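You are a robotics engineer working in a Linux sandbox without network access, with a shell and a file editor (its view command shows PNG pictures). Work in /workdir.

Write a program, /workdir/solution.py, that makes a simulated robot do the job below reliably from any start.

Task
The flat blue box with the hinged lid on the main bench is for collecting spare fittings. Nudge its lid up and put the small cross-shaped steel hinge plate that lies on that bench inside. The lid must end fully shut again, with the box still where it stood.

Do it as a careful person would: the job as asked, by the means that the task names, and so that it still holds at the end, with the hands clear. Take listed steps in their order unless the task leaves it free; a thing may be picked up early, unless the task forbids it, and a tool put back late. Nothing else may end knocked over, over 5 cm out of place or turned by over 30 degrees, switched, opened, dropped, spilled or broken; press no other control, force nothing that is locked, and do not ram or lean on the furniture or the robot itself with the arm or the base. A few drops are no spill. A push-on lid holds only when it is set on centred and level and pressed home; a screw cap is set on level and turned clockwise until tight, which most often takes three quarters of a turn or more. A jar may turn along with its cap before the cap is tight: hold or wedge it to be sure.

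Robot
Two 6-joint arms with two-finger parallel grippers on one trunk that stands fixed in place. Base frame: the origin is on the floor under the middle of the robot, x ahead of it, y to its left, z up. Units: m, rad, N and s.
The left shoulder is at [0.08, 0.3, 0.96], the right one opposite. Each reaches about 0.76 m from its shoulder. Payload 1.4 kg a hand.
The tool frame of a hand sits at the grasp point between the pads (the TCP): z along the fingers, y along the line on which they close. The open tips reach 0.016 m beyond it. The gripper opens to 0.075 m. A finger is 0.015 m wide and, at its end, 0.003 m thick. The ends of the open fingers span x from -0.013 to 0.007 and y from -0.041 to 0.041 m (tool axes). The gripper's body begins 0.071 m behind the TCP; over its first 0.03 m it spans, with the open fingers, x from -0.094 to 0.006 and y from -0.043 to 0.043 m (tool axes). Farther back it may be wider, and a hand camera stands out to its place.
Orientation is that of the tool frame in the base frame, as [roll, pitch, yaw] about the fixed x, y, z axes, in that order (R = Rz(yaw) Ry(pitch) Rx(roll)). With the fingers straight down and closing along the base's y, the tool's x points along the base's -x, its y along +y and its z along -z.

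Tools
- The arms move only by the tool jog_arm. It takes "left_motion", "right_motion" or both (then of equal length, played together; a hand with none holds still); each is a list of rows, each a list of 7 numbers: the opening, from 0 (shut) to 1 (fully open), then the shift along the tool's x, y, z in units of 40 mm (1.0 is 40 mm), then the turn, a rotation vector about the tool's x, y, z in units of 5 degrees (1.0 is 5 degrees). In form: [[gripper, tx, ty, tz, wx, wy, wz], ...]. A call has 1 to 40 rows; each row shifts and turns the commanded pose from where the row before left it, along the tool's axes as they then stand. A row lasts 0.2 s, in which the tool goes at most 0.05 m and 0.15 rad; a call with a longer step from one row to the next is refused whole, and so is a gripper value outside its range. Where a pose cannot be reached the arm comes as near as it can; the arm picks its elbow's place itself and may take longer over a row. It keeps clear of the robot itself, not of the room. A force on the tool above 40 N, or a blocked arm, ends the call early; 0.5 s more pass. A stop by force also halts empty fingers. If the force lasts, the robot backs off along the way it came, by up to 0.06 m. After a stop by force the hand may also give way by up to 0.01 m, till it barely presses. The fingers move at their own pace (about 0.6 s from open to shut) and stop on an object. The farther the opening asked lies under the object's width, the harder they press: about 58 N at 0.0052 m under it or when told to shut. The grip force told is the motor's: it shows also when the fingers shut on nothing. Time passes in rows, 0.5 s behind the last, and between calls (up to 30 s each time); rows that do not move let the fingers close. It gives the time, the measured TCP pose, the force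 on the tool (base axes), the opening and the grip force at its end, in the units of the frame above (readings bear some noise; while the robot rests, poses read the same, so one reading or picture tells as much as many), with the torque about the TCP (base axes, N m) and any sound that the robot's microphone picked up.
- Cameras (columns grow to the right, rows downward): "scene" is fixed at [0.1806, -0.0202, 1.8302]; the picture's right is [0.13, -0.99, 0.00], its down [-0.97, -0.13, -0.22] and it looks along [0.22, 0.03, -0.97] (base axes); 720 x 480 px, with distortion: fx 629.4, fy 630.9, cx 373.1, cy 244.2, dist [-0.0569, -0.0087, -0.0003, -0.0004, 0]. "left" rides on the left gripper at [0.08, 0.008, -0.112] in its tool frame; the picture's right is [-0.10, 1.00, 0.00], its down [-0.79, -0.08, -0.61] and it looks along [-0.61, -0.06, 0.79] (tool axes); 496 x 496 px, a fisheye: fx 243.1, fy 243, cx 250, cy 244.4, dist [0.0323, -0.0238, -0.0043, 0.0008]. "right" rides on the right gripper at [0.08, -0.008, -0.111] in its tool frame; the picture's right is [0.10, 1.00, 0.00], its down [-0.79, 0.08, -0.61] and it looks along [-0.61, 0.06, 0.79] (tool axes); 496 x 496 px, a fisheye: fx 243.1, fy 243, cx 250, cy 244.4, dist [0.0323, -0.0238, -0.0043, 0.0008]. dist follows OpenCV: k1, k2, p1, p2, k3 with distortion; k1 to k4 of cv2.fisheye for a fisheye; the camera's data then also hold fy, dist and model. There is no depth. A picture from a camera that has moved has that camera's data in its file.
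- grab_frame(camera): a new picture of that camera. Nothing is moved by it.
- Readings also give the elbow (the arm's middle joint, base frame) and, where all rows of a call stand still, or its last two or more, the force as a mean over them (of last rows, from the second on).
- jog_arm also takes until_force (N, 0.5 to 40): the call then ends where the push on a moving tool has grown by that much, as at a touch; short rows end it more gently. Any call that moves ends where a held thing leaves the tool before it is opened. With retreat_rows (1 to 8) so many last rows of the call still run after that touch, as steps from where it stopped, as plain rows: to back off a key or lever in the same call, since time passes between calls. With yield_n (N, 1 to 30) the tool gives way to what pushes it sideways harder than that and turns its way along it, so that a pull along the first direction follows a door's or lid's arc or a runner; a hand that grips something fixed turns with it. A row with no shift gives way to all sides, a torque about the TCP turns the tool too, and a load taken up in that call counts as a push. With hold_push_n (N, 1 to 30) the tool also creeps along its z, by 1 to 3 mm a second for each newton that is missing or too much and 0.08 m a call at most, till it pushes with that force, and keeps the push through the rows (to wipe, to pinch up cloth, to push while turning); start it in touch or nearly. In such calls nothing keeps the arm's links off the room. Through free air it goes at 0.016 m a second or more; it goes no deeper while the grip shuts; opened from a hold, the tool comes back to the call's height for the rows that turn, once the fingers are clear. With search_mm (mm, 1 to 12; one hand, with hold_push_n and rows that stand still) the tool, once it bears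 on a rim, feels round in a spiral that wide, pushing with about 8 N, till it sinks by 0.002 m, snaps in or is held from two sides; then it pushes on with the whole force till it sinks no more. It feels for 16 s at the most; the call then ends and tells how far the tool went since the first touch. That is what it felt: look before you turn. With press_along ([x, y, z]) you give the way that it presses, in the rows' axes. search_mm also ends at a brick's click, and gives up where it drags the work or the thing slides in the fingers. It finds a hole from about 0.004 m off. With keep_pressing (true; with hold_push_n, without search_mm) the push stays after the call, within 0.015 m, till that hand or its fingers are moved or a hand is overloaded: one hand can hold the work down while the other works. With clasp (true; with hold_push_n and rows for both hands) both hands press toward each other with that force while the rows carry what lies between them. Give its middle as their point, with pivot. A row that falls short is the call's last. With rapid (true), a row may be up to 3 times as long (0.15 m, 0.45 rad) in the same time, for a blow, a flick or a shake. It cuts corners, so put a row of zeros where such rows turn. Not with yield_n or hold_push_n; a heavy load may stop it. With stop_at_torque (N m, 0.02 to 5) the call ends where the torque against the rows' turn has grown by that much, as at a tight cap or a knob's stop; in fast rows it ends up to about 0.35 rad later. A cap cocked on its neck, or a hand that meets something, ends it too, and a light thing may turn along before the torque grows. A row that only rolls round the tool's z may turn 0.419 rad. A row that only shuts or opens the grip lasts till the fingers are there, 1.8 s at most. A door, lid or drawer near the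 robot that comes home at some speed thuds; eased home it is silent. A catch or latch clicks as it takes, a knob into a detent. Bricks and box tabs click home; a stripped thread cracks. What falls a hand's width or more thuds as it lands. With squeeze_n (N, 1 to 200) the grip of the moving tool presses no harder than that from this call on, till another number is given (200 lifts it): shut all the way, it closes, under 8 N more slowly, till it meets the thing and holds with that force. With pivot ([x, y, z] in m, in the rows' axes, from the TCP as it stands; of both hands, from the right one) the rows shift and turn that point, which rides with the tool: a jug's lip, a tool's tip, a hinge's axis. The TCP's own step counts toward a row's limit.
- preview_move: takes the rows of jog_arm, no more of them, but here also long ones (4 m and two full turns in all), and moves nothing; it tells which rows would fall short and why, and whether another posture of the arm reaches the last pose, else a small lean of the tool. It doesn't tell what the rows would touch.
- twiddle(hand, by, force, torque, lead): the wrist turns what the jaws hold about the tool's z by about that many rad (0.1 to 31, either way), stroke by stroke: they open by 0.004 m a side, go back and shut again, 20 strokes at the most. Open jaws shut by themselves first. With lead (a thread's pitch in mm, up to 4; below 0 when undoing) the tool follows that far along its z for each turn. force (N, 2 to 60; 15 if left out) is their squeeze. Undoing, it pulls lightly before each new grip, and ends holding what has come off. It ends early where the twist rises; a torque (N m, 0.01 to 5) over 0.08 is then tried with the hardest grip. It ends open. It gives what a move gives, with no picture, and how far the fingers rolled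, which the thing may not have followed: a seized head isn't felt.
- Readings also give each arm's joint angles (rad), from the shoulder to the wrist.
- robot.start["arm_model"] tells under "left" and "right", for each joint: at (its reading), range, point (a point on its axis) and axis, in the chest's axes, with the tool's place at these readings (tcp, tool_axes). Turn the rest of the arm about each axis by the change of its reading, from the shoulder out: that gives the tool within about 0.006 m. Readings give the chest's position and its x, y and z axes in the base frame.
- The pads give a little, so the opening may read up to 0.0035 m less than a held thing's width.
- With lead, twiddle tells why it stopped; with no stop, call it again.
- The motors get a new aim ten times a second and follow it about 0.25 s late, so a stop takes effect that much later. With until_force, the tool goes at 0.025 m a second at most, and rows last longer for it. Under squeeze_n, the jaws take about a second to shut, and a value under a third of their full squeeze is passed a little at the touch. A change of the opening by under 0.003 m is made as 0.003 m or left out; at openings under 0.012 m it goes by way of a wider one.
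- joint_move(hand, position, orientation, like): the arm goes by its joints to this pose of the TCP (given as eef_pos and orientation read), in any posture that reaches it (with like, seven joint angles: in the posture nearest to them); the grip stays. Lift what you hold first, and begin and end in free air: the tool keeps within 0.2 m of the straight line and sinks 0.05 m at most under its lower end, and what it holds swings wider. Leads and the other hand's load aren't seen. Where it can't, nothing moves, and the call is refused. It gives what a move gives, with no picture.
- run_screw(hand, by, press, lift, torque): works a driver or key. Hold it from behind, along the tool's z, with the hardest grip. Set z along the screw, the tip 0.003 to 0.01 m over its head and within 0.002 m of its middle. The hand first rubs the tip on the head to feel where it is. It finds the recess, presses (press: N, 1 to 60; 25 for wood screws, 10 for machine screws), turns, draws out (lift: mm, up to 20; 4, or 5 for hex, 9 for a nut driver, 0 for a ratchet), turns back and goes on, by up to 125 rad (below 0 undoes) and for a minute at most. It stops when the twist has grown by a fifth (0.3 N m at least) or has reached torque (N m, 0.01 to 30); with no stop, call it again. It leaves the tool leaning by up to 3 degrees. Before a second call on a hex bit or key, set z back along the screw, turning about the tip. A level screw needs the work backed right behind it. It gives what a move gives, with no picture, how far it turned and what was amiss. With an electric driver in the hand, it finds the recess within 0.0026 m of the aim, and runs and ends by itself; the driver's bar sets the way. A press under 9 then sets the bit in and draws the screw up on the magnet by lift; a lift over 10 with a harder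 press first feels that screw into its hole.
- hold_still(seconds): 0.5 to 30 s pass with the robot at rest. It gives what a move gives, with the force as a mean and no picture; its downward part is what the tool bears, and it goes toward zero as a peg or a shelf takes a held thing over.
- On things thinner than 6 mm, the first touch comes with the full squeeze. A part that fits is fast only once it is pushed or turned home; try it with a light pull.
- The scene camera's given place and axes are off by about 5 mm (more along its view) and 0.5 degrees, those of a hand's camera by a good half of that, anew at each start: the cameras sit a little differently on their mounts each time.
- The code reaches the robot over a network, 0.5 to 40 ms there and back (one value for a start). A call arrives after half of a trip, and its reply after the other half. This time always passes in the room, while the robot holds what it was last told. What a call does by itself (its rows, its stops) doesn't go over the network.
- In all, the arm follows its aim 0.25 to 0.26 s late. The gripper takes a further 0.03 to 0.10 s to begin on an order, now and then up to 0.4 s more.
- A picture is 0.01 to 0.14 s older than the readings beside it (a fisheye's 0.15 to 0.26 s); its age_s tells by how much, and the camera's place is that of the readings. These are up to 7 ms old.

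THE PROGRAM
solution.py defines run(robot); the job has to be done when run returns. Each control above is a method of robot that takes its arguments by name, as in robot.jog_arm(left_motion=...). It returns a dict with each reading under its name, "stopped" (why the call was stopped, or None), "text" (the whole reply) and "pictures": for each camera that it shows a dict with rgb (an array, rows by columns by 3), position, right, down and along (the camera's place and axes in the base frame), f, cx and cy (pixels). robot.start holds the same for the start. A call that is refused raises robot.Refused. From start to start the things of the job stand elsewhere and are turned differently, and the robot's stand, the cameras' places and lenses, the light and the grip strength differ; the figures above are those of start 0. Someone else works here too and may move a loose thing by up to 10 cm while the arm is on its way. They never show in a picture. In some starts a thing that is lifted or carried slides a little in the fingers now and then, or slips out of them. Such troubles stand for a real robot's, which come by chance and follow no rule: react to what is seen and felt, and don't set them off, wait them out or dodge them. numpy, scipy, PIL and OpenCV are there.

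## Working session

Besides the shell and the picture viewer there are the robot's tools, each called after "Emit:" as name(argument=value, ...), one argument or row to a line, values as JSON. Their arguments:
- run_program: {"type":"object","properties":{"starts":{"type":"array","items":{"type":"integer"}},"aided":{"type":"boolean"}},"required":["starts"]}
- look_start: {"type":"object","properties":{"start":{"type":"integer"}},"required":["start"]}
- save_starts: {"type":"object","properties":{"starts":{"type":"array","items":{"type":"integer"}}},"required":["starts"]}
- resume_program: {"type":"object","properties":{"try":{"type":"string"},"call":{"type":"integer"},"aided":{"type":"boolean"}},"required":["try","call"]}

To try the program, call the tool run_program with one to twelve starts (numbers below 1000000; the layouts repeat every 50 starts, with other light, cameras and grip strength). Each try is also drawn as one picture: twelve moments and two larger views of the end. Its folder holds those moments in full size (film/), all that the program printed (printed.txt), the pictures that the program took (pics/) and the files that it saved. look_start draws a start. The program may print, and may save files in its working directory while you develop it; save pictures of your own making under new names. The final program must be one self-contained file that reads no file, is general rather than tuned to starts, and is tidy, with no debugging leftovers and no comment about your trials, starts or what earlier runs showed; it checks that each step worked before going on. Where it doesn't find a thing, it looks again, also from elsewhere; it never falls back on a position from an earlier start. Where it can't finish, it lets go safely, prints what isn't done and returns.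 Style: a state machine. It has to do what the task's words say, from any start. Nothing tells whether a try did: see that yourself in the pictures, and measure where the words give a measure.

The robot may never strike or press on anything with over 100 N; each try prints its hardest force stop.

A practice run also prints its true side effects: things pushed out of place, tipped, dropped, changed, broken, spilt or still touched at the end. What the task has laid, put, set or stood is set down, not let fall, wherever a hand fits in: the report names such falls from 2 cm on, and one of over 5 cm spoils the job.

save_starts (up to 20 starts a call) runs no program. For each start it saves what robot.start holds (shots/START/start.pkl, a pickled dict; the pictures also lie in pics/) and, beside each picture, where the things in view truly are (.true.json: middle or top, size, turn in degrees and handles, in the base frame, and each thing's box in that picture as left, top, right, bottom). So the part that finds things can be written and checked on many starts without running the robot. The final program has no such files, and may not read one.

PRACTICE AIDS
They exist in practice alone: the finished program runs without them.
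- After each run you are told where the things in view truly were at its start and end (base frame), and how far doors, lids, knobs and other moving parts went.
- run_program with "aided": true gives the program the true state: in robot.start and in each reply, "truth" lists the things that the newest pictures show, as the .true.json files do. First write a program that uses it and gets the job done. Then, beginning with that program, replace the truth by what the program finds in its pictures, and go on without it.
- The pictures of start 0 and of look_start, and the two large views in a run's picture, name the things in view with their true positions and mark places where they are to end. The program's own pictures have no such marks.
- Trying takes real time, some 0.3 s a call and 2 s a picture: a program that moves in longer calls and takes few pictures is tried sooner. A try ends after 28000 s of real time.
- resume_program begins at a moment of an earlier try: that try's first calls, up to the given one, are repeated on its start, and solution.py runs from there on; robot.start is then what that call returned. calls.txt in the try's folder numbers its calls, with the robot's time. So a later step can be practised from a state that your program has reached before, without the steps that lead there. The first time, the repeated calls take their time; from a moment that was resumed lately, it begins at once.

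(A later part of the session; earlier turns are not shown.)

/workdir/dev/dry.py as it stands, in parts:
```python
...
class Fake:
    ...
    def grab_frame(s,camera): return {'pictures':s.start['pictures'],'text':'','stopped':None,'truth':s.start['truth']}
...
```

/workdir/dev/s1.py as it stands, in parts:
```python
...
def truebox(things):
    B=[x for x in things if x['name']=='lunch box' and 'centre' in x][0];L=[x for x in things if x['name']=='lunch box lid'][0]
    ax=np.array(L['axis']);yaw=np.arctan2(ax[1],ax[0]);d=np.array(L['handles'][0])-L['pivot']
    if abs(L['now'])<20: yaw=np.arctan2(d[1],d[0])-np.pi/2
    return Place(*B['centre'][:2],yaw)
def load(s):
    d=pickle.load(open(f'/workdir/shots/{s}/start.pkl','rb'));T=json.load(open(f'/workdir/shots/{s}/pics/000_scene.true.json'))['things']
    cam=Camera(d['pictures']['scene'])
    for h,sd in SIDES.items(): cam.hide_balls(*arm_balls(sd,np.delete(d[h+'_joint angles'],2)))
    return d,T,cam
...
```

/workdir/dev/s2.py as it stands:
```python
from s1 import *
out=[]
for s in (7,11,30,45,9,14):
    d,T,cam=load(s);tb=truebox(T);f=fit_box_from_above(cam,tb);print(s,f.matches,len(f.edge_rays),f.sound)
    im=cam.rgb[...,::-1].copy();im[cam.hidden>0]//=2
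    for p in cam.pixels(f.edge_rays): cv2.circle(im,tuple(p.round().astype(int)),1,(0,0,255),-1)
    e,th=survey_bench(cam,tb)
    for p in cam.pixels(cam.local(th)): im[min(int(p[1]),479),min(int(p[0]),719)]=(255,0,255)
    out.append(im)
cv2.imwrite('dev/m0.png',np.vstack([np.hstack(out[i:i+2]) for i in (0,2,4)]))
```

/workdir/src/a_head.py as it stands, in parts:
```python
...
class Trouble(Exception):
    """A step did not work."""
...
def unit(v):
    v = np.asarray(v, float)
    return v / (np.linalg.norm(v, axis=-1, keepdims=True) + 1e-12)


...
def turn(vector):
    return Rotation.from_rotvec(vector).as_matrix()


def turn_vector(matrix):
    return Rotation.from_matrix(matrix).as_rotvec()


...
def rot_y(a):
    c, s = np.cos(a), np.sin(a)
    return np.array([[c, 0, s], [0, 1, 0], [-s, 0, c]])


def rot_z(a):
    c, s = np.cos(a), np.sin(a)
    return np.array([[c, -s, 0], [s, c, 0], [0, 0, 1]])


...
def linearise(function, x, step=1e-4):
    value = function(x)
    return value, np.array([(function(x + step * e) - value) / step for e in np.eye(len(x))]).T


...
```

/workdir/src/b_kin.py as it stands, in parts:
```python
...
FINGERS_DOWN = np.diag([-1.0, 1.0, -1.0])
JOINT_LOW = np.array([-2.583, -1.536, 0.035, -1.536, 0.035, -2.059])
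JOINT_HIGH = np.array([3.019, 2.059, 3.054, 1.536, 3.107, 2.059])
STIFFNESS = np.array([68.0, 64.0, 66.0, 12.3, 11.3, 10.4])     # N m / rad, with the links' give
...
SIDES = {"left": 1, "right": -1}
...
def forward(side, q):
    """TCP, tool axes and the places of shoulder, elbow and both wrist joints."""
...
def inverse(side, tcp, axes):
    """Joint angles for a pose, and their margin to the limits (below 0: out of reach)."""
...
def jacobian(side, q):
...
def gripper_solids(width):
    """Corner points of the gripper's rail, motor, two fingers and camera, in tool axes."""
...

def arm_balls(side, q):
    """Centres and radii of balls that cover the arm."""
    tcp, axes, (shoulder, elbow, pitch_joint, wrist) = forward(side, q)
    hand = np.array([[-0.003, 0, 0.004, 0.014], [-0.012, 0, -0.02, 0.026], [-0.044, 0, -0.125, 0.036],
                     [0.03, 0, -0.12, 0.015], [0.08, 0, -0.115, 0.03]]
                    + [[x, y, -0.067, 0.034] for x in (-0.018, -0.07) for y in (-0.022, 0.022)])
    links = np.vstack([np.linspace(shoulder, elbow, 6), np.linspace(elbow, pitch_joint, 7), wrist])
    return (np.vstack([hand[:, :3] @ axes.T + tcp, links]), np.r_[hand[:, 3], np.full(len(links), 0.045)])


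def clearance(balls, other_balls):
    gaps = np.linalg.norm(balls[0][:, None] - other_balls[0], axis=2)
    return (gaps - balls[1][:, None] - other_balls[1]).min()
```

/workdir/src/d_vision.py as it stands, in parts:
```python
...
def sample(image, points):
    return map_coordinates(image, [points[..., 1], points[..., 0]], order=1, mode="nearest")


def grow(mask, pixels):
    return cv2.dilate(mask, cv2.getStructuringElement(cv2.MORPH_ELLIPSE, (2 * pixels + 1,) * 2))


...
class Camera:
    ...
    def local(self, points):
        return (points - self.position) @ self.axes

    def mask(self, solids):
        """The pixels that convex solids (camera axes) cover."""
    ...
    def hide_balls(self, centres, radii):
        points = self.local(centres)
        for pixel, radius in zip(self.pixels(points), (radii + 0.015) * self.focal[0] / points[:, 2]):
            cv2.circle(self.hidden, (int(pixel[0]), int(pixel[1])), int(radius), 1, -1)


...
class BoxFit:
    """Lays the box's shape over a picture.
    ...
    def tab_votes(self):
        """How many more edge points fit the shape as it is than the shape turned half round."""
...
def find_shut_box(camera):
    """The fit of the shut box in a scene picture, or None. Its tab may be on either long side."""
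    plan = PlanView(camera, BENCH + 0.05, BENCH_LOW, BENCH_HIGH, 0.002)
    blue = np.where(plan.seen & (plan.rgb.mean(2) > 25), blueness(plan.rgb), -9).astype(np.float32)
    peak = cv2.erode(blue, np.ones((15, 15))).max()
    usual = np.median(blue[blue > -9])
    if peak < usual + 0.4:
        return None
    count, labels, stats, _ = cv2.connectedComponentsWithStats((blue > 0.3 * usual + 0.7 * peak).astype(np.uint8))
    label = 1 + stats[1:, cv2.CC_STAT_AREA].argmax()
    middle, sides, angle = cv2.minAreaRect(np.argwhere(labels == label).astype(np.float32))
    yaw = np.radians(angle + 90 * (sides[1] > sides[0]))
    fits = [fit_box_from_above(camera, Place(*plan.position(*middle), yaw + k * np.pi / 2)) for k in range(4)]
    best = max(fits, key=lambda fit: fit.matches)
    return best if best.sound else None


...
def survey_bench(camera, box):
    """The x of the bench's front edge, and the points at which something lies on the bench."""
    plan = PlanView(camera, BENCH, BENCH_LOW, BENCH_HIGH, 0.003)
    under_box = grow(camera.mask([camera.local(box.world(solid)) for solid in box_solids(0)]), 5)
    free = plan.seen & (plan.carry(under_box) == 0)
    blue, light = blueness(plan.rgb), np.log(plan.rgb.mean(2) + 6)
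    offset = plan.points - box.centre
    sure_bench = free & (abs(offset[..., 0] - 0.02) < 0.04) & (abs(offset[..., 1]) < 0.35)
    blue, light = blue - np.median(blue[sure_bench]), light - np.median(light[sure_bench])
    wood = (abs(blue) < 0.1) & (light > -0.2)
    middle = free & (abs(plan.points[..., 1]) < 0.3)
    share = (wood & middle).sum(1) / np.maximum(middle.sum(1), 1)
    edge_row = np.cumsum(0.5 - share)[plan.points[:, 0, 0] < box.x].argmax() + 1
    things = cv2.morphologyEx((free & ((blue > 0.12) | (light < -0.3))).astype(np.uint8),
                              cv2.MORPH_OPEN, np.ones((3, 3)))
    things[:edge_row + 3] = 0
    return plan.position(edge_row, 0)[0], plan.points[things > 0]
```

View /workdir/dev/m0.png

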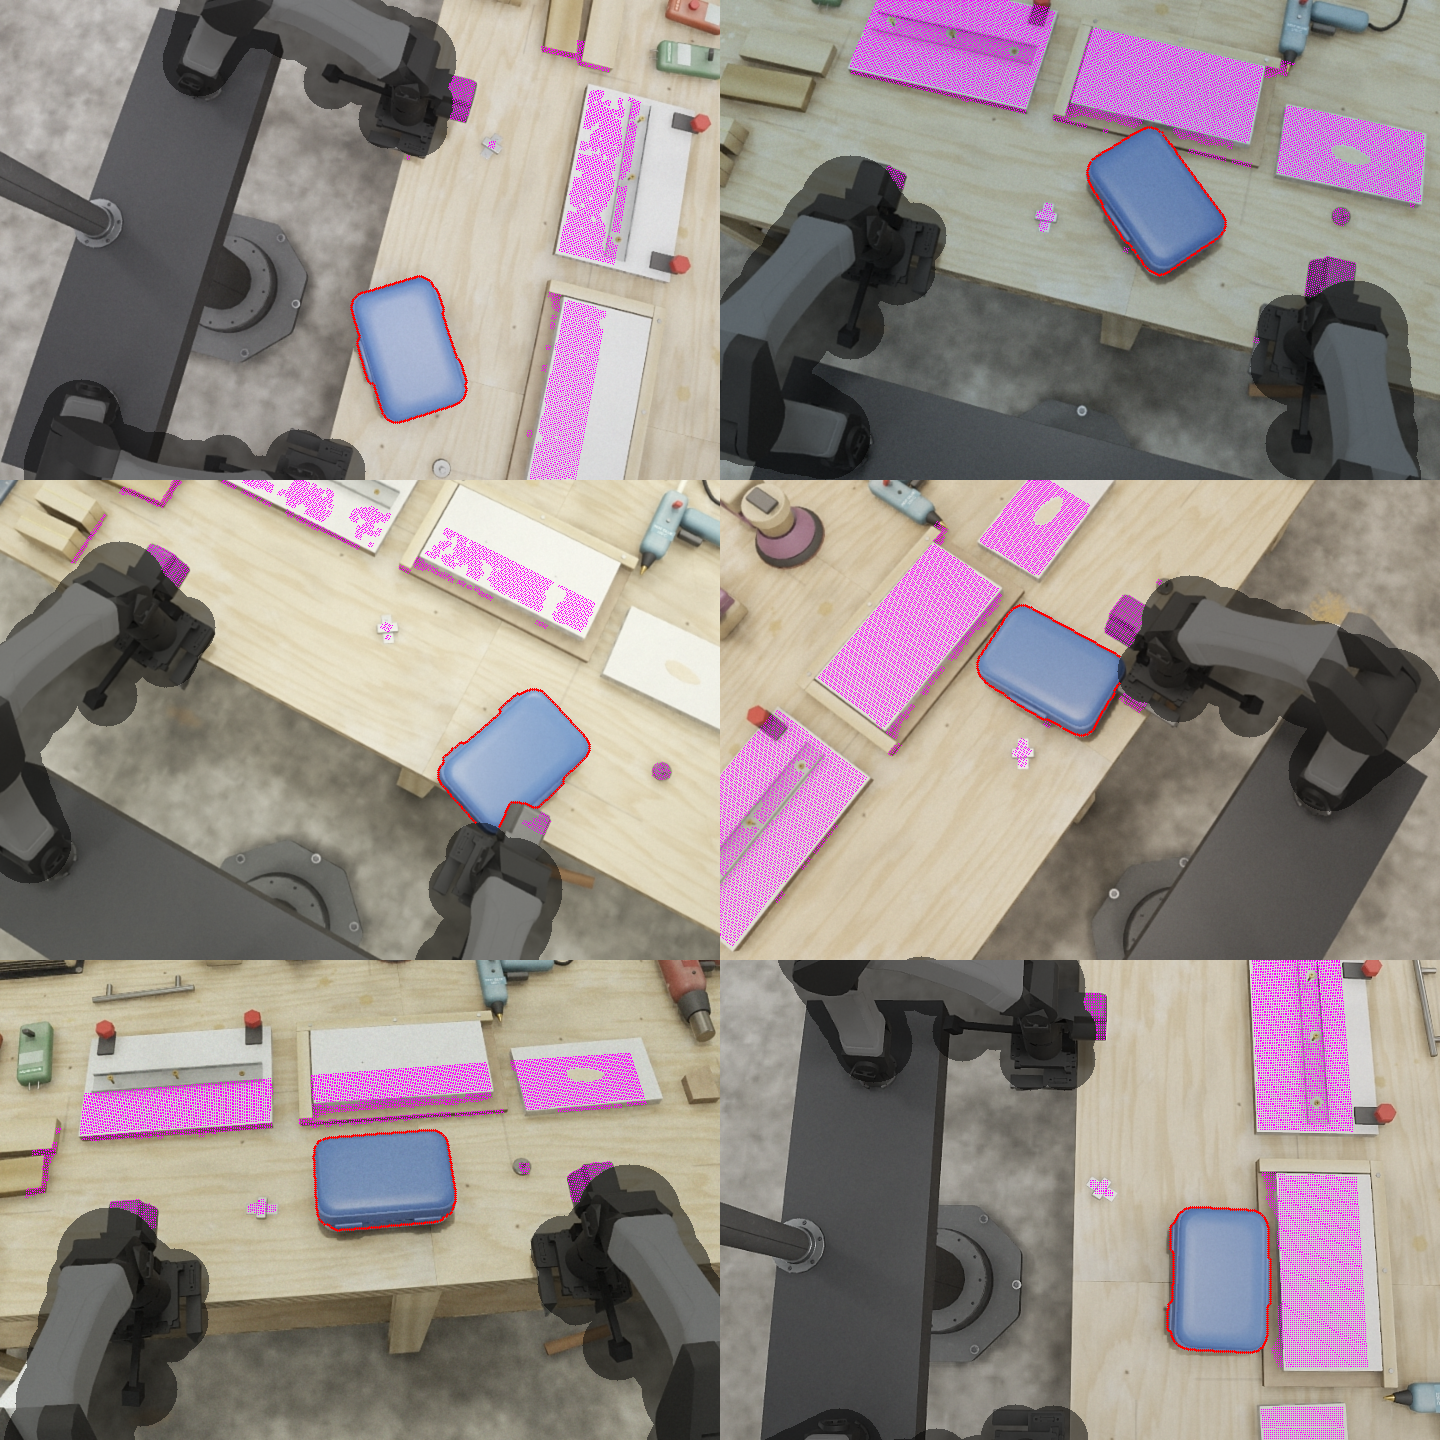

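```bash
cd /workdir/src
python - <<'E'
import re
s=open('b_kin.py').read()
a=s.index('def arm_balls');b=s.index('def clearance')
s=s[:a]+'''def arm_balls(side, q, width):
    """Centres and radii of balls that cover the arm."""
    tcp, axes, (shoulder, elbow, pitch_joint, wrist) = forward(side, q)
    hand = np.array([[-0.044, 0, -0.125, 0.036], [0.03, 0, -0.12, 0.015], [0.08, 0, -0.115, 0.03]]
                    + [[x, s * y, z, r] for s in (1, -1) for x, y, z, r in (
                        (-0.002, width / 2, 0.006, 0.012), (-0.014, width / 2 + 0.005, -0.025, 0.026),
                        (-0.018, 0.022, -0.067, 0.034), (-0.07, 0.022, -0.067, 0.034))])
    motor = wrist + rot_z(-side * q[0]) @ rot_y(q[1] + q[2] + q[3] - np.pi) @ [0.06, 0, 0]
    links = np.vstack([np.linspace(shoulder, elbow, 6), np.linspace(elbow, pitch_joint, 7), wrist, motor])
    return np.vstack([hand[:, :3] @ axes.T + tcp, links]), np.r_[hand[:, 3], np.full(len(links), 0.042)]


'''+s[b:]
open('b_kin.py','w').write(s)
s=open('d_vision.py').read()
s=s.replace('peak < usual + 0.4','peak < usual + 0.25').replace("blue > 0.3 * usual + 0.7 * peak","blue > 0.25 * usual + 0.75 * peak")
s=s.replace('''    things = cv2.morphologyEx((free & ((blue > 0.12) | (light < -0.3))).astype(np.uint8),''','''    things = cv2.morphologyEx((free & ((blue > 0.08) | (light < -0.25))).astype(np.uint8),''')
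s+='''def find_fingertip(camera, expected, toward_tip):
    """The pixel at which a dark finger ends near the expected one, or None."""
    across = np.array([-toward_tip[1], toward_tip[0]])
    i, j = np.meshgrid(np.arange(-26, 14, 0.25), np.arange(-20, 20, 0.25), indexing="ij")
    red = cv2.GaussianBlur(camera.rgb[..., 0].astype(np.float32), (0, 0), 0.6)
    light = sample(red, expected + i[..., None] * toward_tip + j[..., None] * across)
    dark, ground = np.percentile(light[:40, 50:110], 30), np.percentile(light[80:], 30)
    count, labels = cv2.connectedComponents((light < (dark + ground) / 2).astype(np.uint8))
    finger = labels == np.bincount(labels[:20, 50:110].ravel(), minlength=count + 1)[1:].argmax() + 1
    widths = finger.sum(1) * 0.25
    end = np.nonzero(widths >= 2)[0].max(initial=0)
    if ground < 1.35 * dark + 10 or not 40 <= end < len(widths) - 5 or widths[end - 16:end].max() > 14:
        return None
    last = np.s_[end - 12:end + 1]
    return expected + i[end, 0] * toward_tip + j[last][finger[last]].mean() * across


def find_mount(camera, tcp, axes, width):
    """How far (tool axes) a hand's camera sits off its given place, by the fingertips in its picture; or None."""
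    tips = np.array([[0.0035, s * (width / 2 + 0.0015), 0.0178] for s in (1, -1)])
    backs = tips + [[-0.001, s * 0.003, -0.012] for s in (1, -1)]

    def pixels(points):
        return camera.pixels(camera.local(points @ axes.T + tcp))

    found = [find_fingertip(camera, tip, unit(tip - back)) for tip, back in zip(pixels(tips), pixels(backs))]
    if any(pixel is None for pixel in found):
        return None
    errors, slope = linearise(lambda d: np.r_[(pixels(tips - d) - found).ravel() / 0.6, d / 0.003], np.zeros(3))
    return -np.linalg.lstsq(slope, errors, rcond=None)[0]


'''
open('d_vision.py','w').write(s)
E
cat > e_arms.py <<'E'
# ---------------------------------------------------------------- moving the arms

@dataclass(frozen=True)
class Aim:
    """Where a hand's fingertips are to be, how far apart, and the force with which they press."""
    tip: np.ndarray
    axes: np.ndarray
    width: float = 0.0
    force: np.ndarray = field(default_factory=lambda: np.zeros(3))
    contact: np.ndarray = field(default_factory=lambda: np.zeros(3))     # tool axes, from the tip

    @property
    def tcp(self):
        return self.tip - self.axes @ TIP

    def moved(self, shift, **changes):
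        return replace(self, tip=self.tip + shift, **changes)

    def toward(self, other, share):
        return replace(other, tip=self.tip + share * (other.tip - self.tip),
                       axes=self.axes @ turn(share * turn_vector(self.axes.T @ other.axes)),
                       width=self.width + share * (other.width - self.width),
                       force=self.force + share * (other.force - self.force))


def leaning(heading, tilt, roll=0.0):
    """Tool axes with the fingers tilted from straight down toward a heading; unrolled, the camera is underneath."""
    return rot_z(heading) @ rot_y(-tilt) @ rot_z(roll) @ FINGERS_DOWN


class Arm:
    """One arm: what it was told, what it reads, and where its hand truly is."""

    def __init__(self, name, reply):
        self.name, self.side = name, SIDES[name]
        self.error = np.zeros(6)        # true pose less read pose, as last seen by the hand's camera
        self.bias = np.zeros(6)         # added to the joints against sag and friction
        self.mount = None
        self.read(reply)
        self.stand()
        self.aim = Aim(self.tip, self.axes, self.width)

    def read(self, reply):
        self.read_tcp = np.array(reply[self.name + "_eef_pos"])
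        self.read_axes = Rotation.from_euler("xyz", reply[self.name + "_orientation"]).as_matrix()
        self.q = np.delete(reply[self.name + "_joint angles"], 2)
        self.width = reply[self.name + "_gripper_width"]
        self.push = -np.array(reply[self.name + "_ft_force"])

    def stand(self):
        """After a stop the command is where the arm stands."""
        self.command = (self.read_tcp, self.read_axes)

    @property
    def axes(self):
        return turn(self.error[3:]) @ self.read_axes

    @property
    def tip(self):
        return self.read_tcp + self.error[:3] + self.axes @ TIP

    @property
    def contact(self):
        return self.tip + self.axes @ self.aim.contact

    def joints(self, aim):
        """The joint readings at which the hand truly is at the aim."""
        q, margin = inverse(self.side, aim.tcp - self.error[:3], turn(-self.error[3:]) @ aim.axes)
        if margin < -0.12:
            raise Trouble(f"the {self.name} arm can't reach")
        return np.clip(q, JOINT_LOW, JOINT_HIGH)

    def pose_at(self, q):
        """The pose to command for these joint angles, kept within the arm's range."""
        low = JOINT_LOW + [0, 0, 0.25, 0, 0, 0]
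        return forward(self.side, np.clip(q, low + 0.005, JOINT_HIGH - 0.005))[:2]

    def command_for(self, aim):
        """The joints are springs: they are sent beyond the aim by as much as its force needs."""
        q = self.joints(aim)
        wrench = np.r_[aim.force, np.cross(aim.axes @ (TIP + aim.contact), aim.force)]
        return self.pose_at(q + self.bias + jacobian(self.side, q).T @ wrench / STIFFNESS)

    def steps_to(self, pose):
        return max(np.linalg.norm(pose[0] - self.command[0]) / 0.04,
                   np.linalg.norm(turn_vector(self.command[1].T @ pose[1])) / 0.13)

    def rows_to(self, pose, width, count):
        tcp, axes = self.command
        shift, spin = (pose[0] - tcp) / count, turn_vector(axes.T @ pose[1]) / count
        opening = min(max(width / FULL_OPENING, 0.0), 1.0)
        self.command = pose
        return [np.r_[opening, (axes @ turn(i * spin)).T @ shift / 0.04, np.degrees(spin) / 5].tolist()
                for i in range(count)]


class Rig:
    """The robot, moved by aims."""

    def __init__(self, robot):
        self.robot = robot
        self.arms = self.left, self.right = [Arm(name, robot.start) for name in SIDES]
        self.clicked = False
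        for arm in self.arms:
            self.hand_camera(arm, robot.start["pictures"][arm.name])

    def other(self, arm):
        return self.right if arm is self.left else self.left

    def call(self, name, **arguments):
        reply = getattr(self.robot, name)(**arguments)
        self.clicked |= any("heard" in line and "click" in line for line in reply["text"].splitlines())
        for arm in self.arms:
            arm.read(reply)
            if reply["stopped"]:
                arm.stand()
        return reply["stopped"]

    def play(self, tracks, **options):
        """Runs through lists of (pose, width), one for each moving arm, in step. Tells why it was stopped."""
        rows = {arm: [] for arm in tracks}
        for points in zip(*tracks.values()):
            count = int(max(arm.steps_to(pose) for arm, (pose, _) in zip(tracks, points))) + 1
            for arm, (pose, width) in zip(tracks, points):
                rows[arm] += arm.rows_to(pose, width, count)
        for first in range(0, len(rows[next(iter(rows))]), 40):
            motions = {arm.name + "_motion": rows[arm][first:first + 40] for arm in rows}
            stopped = self.call("jog_arm", **motions, **options)
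            if stopped:
                return stopped
        return None

    def follow(self, ways, **options):
        """Takes each hand through its list of aims."""
        tracks = {arm: [(arm.command_for(aim), aim.width) for aim in way] for arm, way in ways.items()}
        for arm, way in ways.items():
            arm.aim = way[-1]
        return self.play(tracks, **options)

    def move(self, aims, rows=1, **options):
        """Takes each hand straight to its aim, in this many rows at least."""
        rows = max(rows, *[int(np.linalg.norm(aim.tip - arm.aim.tip) / 0.03) + 1 for arm, aim in aims.items()])
        return self.follow({arm: [arm.aim.toward(aim, (i + 1) / rows) for i in range(rows)]
                            for arm, aim in aims.items()}, **options)

    def settle(self, aims, tolerance=0.0015, rows=1):
        """Like move, in free air, and corrects till the readings agree with the aims."""
        for _ in range(6):
            stopped = self.move(aims, rows)
            if stopped:
                raise Trouble(f"a hand was stopped ({stopped})")
            rows, off = 1, {}
            for arm, aim in aims.items():
                lag = arm.joints(aim) - arm.q
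                miss = jacobian(arm.side, arm.q) @ lag
                if np.linalg.norm(miss[:3]) > tolerance or np.linalg.norm(miss[3:]) > 9 * tolerance:
                    arm.bias = np.clip(arm.bias + lag, -0.06, 0.06)
                    off[arm] = aim
            aims = off
            if not aims:
                break

    def scene_camera(self):
        camera = Camera(self.robot.grab_frame(camera="scene")["pictures"]["scene"])
        for arm in self.arms:
            camera.hide_balls(*arm_balls(arm.side, arm.q, arm.width))
        return camera

    def hand_camera(self, arm, picture=None):
        camera = Camera(picture or self.robot.grab_frame(camera=arm.name)["pictures"][arm.name])
        if arm.mount is None and arm.width > 0.03:
            arm.mount = find_mount(camera, arm.read_tcp, arm.read_axes, arm.width)
        if arm.mount is not None:
            camera.position = camera.position + arm.read_axes @ arm.mount
        solids = [camera.local(solid @ arm.read_axes.T + arm.read_tcp) for solid in gripper_solids(arm.width)[:-1]]
        camera.hidden = grow(camera.mask(solids), 6)
        return camera


E
cd /workdir; sed -i 's/np.delete(d\[h+._joint angles.\],2)))/np.delete(d[h+"_joint angles"],2),.075))/' dev/s1.py; python dev/s2.py; cat > dev/s3.py <<'E'
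from s1 import *
exec(open('/workdir/src/e_arms.py').read())
P=[]
for s in range(50):
    d,T,cam=load(s);P.append(cam.position)
    class R: start=d
    rig=Rig(R);tb=truebox(T);f=find_shut_box(cam);o=[]
    for arm in rig.arms:
        c=rig.hand_camera(arm,d['pictures'][arm.name]);g=BoxFit(c,arm.read_tcp,tb,np.zeros(7),[.012]*3+[.07]*3+[1e-4])
        o.append((g.matches,len(g.edge_rays),round(g.tab_votes()),None if arm.mount is None else (arm.mount*1e3).round(1)))
    print(s,f and round(f.tab_votes()),o)
print(np.min(P,0),np.max(P,0))
E
python dev/s3.py
```

```text
7 198 198 True
11 143 178 True
30 142 142 True
45 155 168 True
9 203 204 True
14 217 217 True
0 37 [(42, 28, 0, array([0.8, 0.4, 0.3])), (102, 97, 0, array([ 2.8,  0.6, -0.9]))]
1 29 [(57, 43, 1, array([-3.8, -0.7,  2.4])), (128, 119, 0, array([ 0.2,  1.5, -1.2]))]
2 35 [(118, 90, 0, array([-1.5, -3.1, -0.4])), (113, 108, 0, array([ 2.6,  1.7, -5.5]))]
3 53 [(118, 92, 0, array([ 2.4,  0.6, -1.4])), (119, 101, 0, array([0.9, 2.6, 2.4]))]
4 33 [(84, 72, 0, array([ 0.2,  0.6, -2.2])), (112, 109, 2, array([-0.7,  0.6,  3.6]))]
5 29 [(103, 91, 0, array([ 2.4,  1.8, -1.5])), (112, 115, -1, array([2.8, 2. , 2.6]))]
6 42 [(94, 75, 0, array([-0. , -0.2, -0.8])), (128, 103, 0, array([ 5.3,  0.4, -4.3]))]
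7 40 [(68, 55, 0, array([ 0.5,  1.8, -3. ])), (87, 98, 0, array([-0.9,  0.5,  1.5]))]
8 41 [(96, 89, 0, array([-2.5, -3.3, -1.3])), (118, 104, 0, array([-3.7,  1.4,  2.4]))]
9 0 [(107, 95, 0, array([ 3. ,  1. , -0.9])), (121, 92, 0, array([-1.2, -3.8,  1. ]))]
10 32 [(89, 72, 0, array([-3.4,  3.1,  6.2])), (99, 86, 0, array([ 0.7,  0.8, -5.4]))]
11 23 [(103, 88, 0, array([-2.2,  0. , -1.2])), (129, 108, 4, array([ 0.8,  3.5, -2.5]))]
12 29 [(3, 272, 0, array([ 1.9, -0.2,  0.1])), (111, 109, 0, array([-3.6,  0.7, -1. ]))]
13 6 [(60, 38, 0, None), (107, 117, 1, array([ 3.1,  1.6, -5.1]))]
14 57 [(85, 79, 0, array([-1.5,  2.4,  6.5])), (80, 86, 0, array([-1.2, -0.5, -2.9]))]
15 0 [(57, 34, 0, array([-0.4,  3.1,  3.2])), (47, 43, 0, array([ 5.1,  0.7, -3.8]))]
16 29 [(81, 69, 1, array([-3. ,  4.1, -2. ])), (118, 105, 0, array([ 1.3, -1.4, -1.6]))]
17 5 [(103, 95, 0, array([-1.6,  0.8, -0.7])), (101, 109, 0, array([-0.8, -2.8, -1.7]))]
18 38 [(65, 61, 1, array([-0.1, -2.4, -4.2])), (118, 114, 0, array([ 2.9,  1.1, -2. ]))]
19 51 [(53, 35, 0, None), (103, 112, 0, array([ 4.4, -1.5, -6.7]))]
20 1 [(0, 0, 0, None), (96, 107, 0, array([-0.9,  1.3, -2.2]))]
21 59 [(133, 103, 0, array([ 1.8,  1.7, -1.7])), (130, 104, 0, array([ 0.3,  0.5, -1.3]))]
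22 34 [(87, 61, 0, array([-0.7,  1.4,  1.8])), (99, 91, 0, array([-0.1, -2. , -3.3]))]
23 40 [(88, 68, 0, array([ 3.3,  1.1, -3.6])), (118, 106, 0, array([ 0.1,  1.4, -0.6]))]
24 25 [(49, 35, 0, array([-1.2, -1.6,  4.8])), (98, 118, 0, array([1.4, 2.5, 1.5]))]
25 4 [(98, 70, 0, array([ 0.1, -1.1, -1.9])), (99, 94, 0, array([ 1.8,  0.6, -3.5]))]
26 3 [(95, 81, 0, array([ 1. , -4.4,  1.5])), (81, 100, 1, array([ 3. ,  3.2, -3.4]))]
27 21 [(138, 122, 0, array([-2.7, -4.1, -0.2])), (109, 94, 0, array([-5. ,  0.1,  1.6]))]
28 28 [(10, 10, 0, array([-2.4, -2.4,  0.9])), (93, 102, 1, array([-4.2,  0.6,  2.8]))]
29 33 [(36, 41, 1, array([ 4.5, -0.3, -1.9])), (89, 88, 0, array([ 0.3, -1.7, -1.2]))]
30 34 [(10, 4, 0, array([ 0.9,  4.1, -0.9])), (22, 29, 0, array([ 1.7,  1.7, -2. ]))]
31 46 [(82, 64, 0, array([ 1.4, -2.5, -5.8])), (104, 99, 0, array([-4.5, -2. ,  1.2]))]
32 0 [(37, 23, 0, None), (116, 94, 1, None)]
33 28 [(76, 45, 0, array([-0.1,  1.8,  1.7])), (123, 92, 0, array([ 0.2, -2.2,  0.8]))]
34 16 [(98, 95, 0, array([-0.5,  1.4,  0.9])), (101, 89, 0, array([ 4.2,  0.5, -2.1]))]
35 5 [(102, 95, 0, array([ 2.9,  0.3, -1.1])), (108, 95, 0, array([-1. , -0.4, -1.4]))]
36 48 [(92, 67, 0, array([-2.2,  1.2,  1.1])), (125, 114, 1, array([ 1.8,  2.7, -1.7]))]
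37 50 [(85, 74, 0, array([4. , 0.8, 0.9])), (119, 99, 0, array([-1.1,  1.9, -2.4]))]
38 55 [(91, 98, 0, array([ 2.7,  2.7, -3.1])), (115, 99, 0, array([-3.5,  2.7, -0.7]))]
39 -1 [(63, 42, 0, array([-2.2, -1.7,  2. ])), (83, 94, 1, array([-3.4,  0.4,  1.6]))]
40 15 [(110, 102, 0, array([ 0.3,  3.8, -1.7])), (91, 83, 0, array([ 0.5, -1.1,  1.7]))]
41 33 [(85, 70, 0, array([ 0.5,  3.5, -2.8])), (90, 83, 3, array([-1.2,  1.6, -0.8]))]
42 40 [(64, 45, 0, array([-4. ,  0.7,  3.5])), (69, 86, 0, array([-1.5,  4.2, -2.1]))]
43 32 [(41, 32, 1, None), (78, 73, 0, array([-4.1,  3.2,  2.5]))]
44 58 [(108, 115, 1, array([ 2.2, -0.7, -2.6])), (113, 108, 0, array([-3.3,  2.6,  2.5]))]
45 42 [(60, 47, 0, None), (57, 55, 0, array([-3.9, -0.4,  6.1]))]
46 36 [(77, 75, 2, array([-4. , -0.3,  3.6])), (121, 139, 0, array([ 3. ,  0.6, -4.7]))]
47 43 [(97, 89, 1, array([ 2.7,  1.2, -2.1])), (118, 98, 0, array([-1.7, -0.2,  1.1]))]
48 44 [(59, 47, 0, array([ 1.4,  2. , -1.9])), (123, 126, 0, array([ 3.7,  0.3, -1.5]))]
49 21 [(86, 68, 0, array([-5. ,  0.6, -0.5])), (52, 47, 1, None)]
[ 0.058 -0.291  1.78 ] [0.637 0.349 2.184]
```

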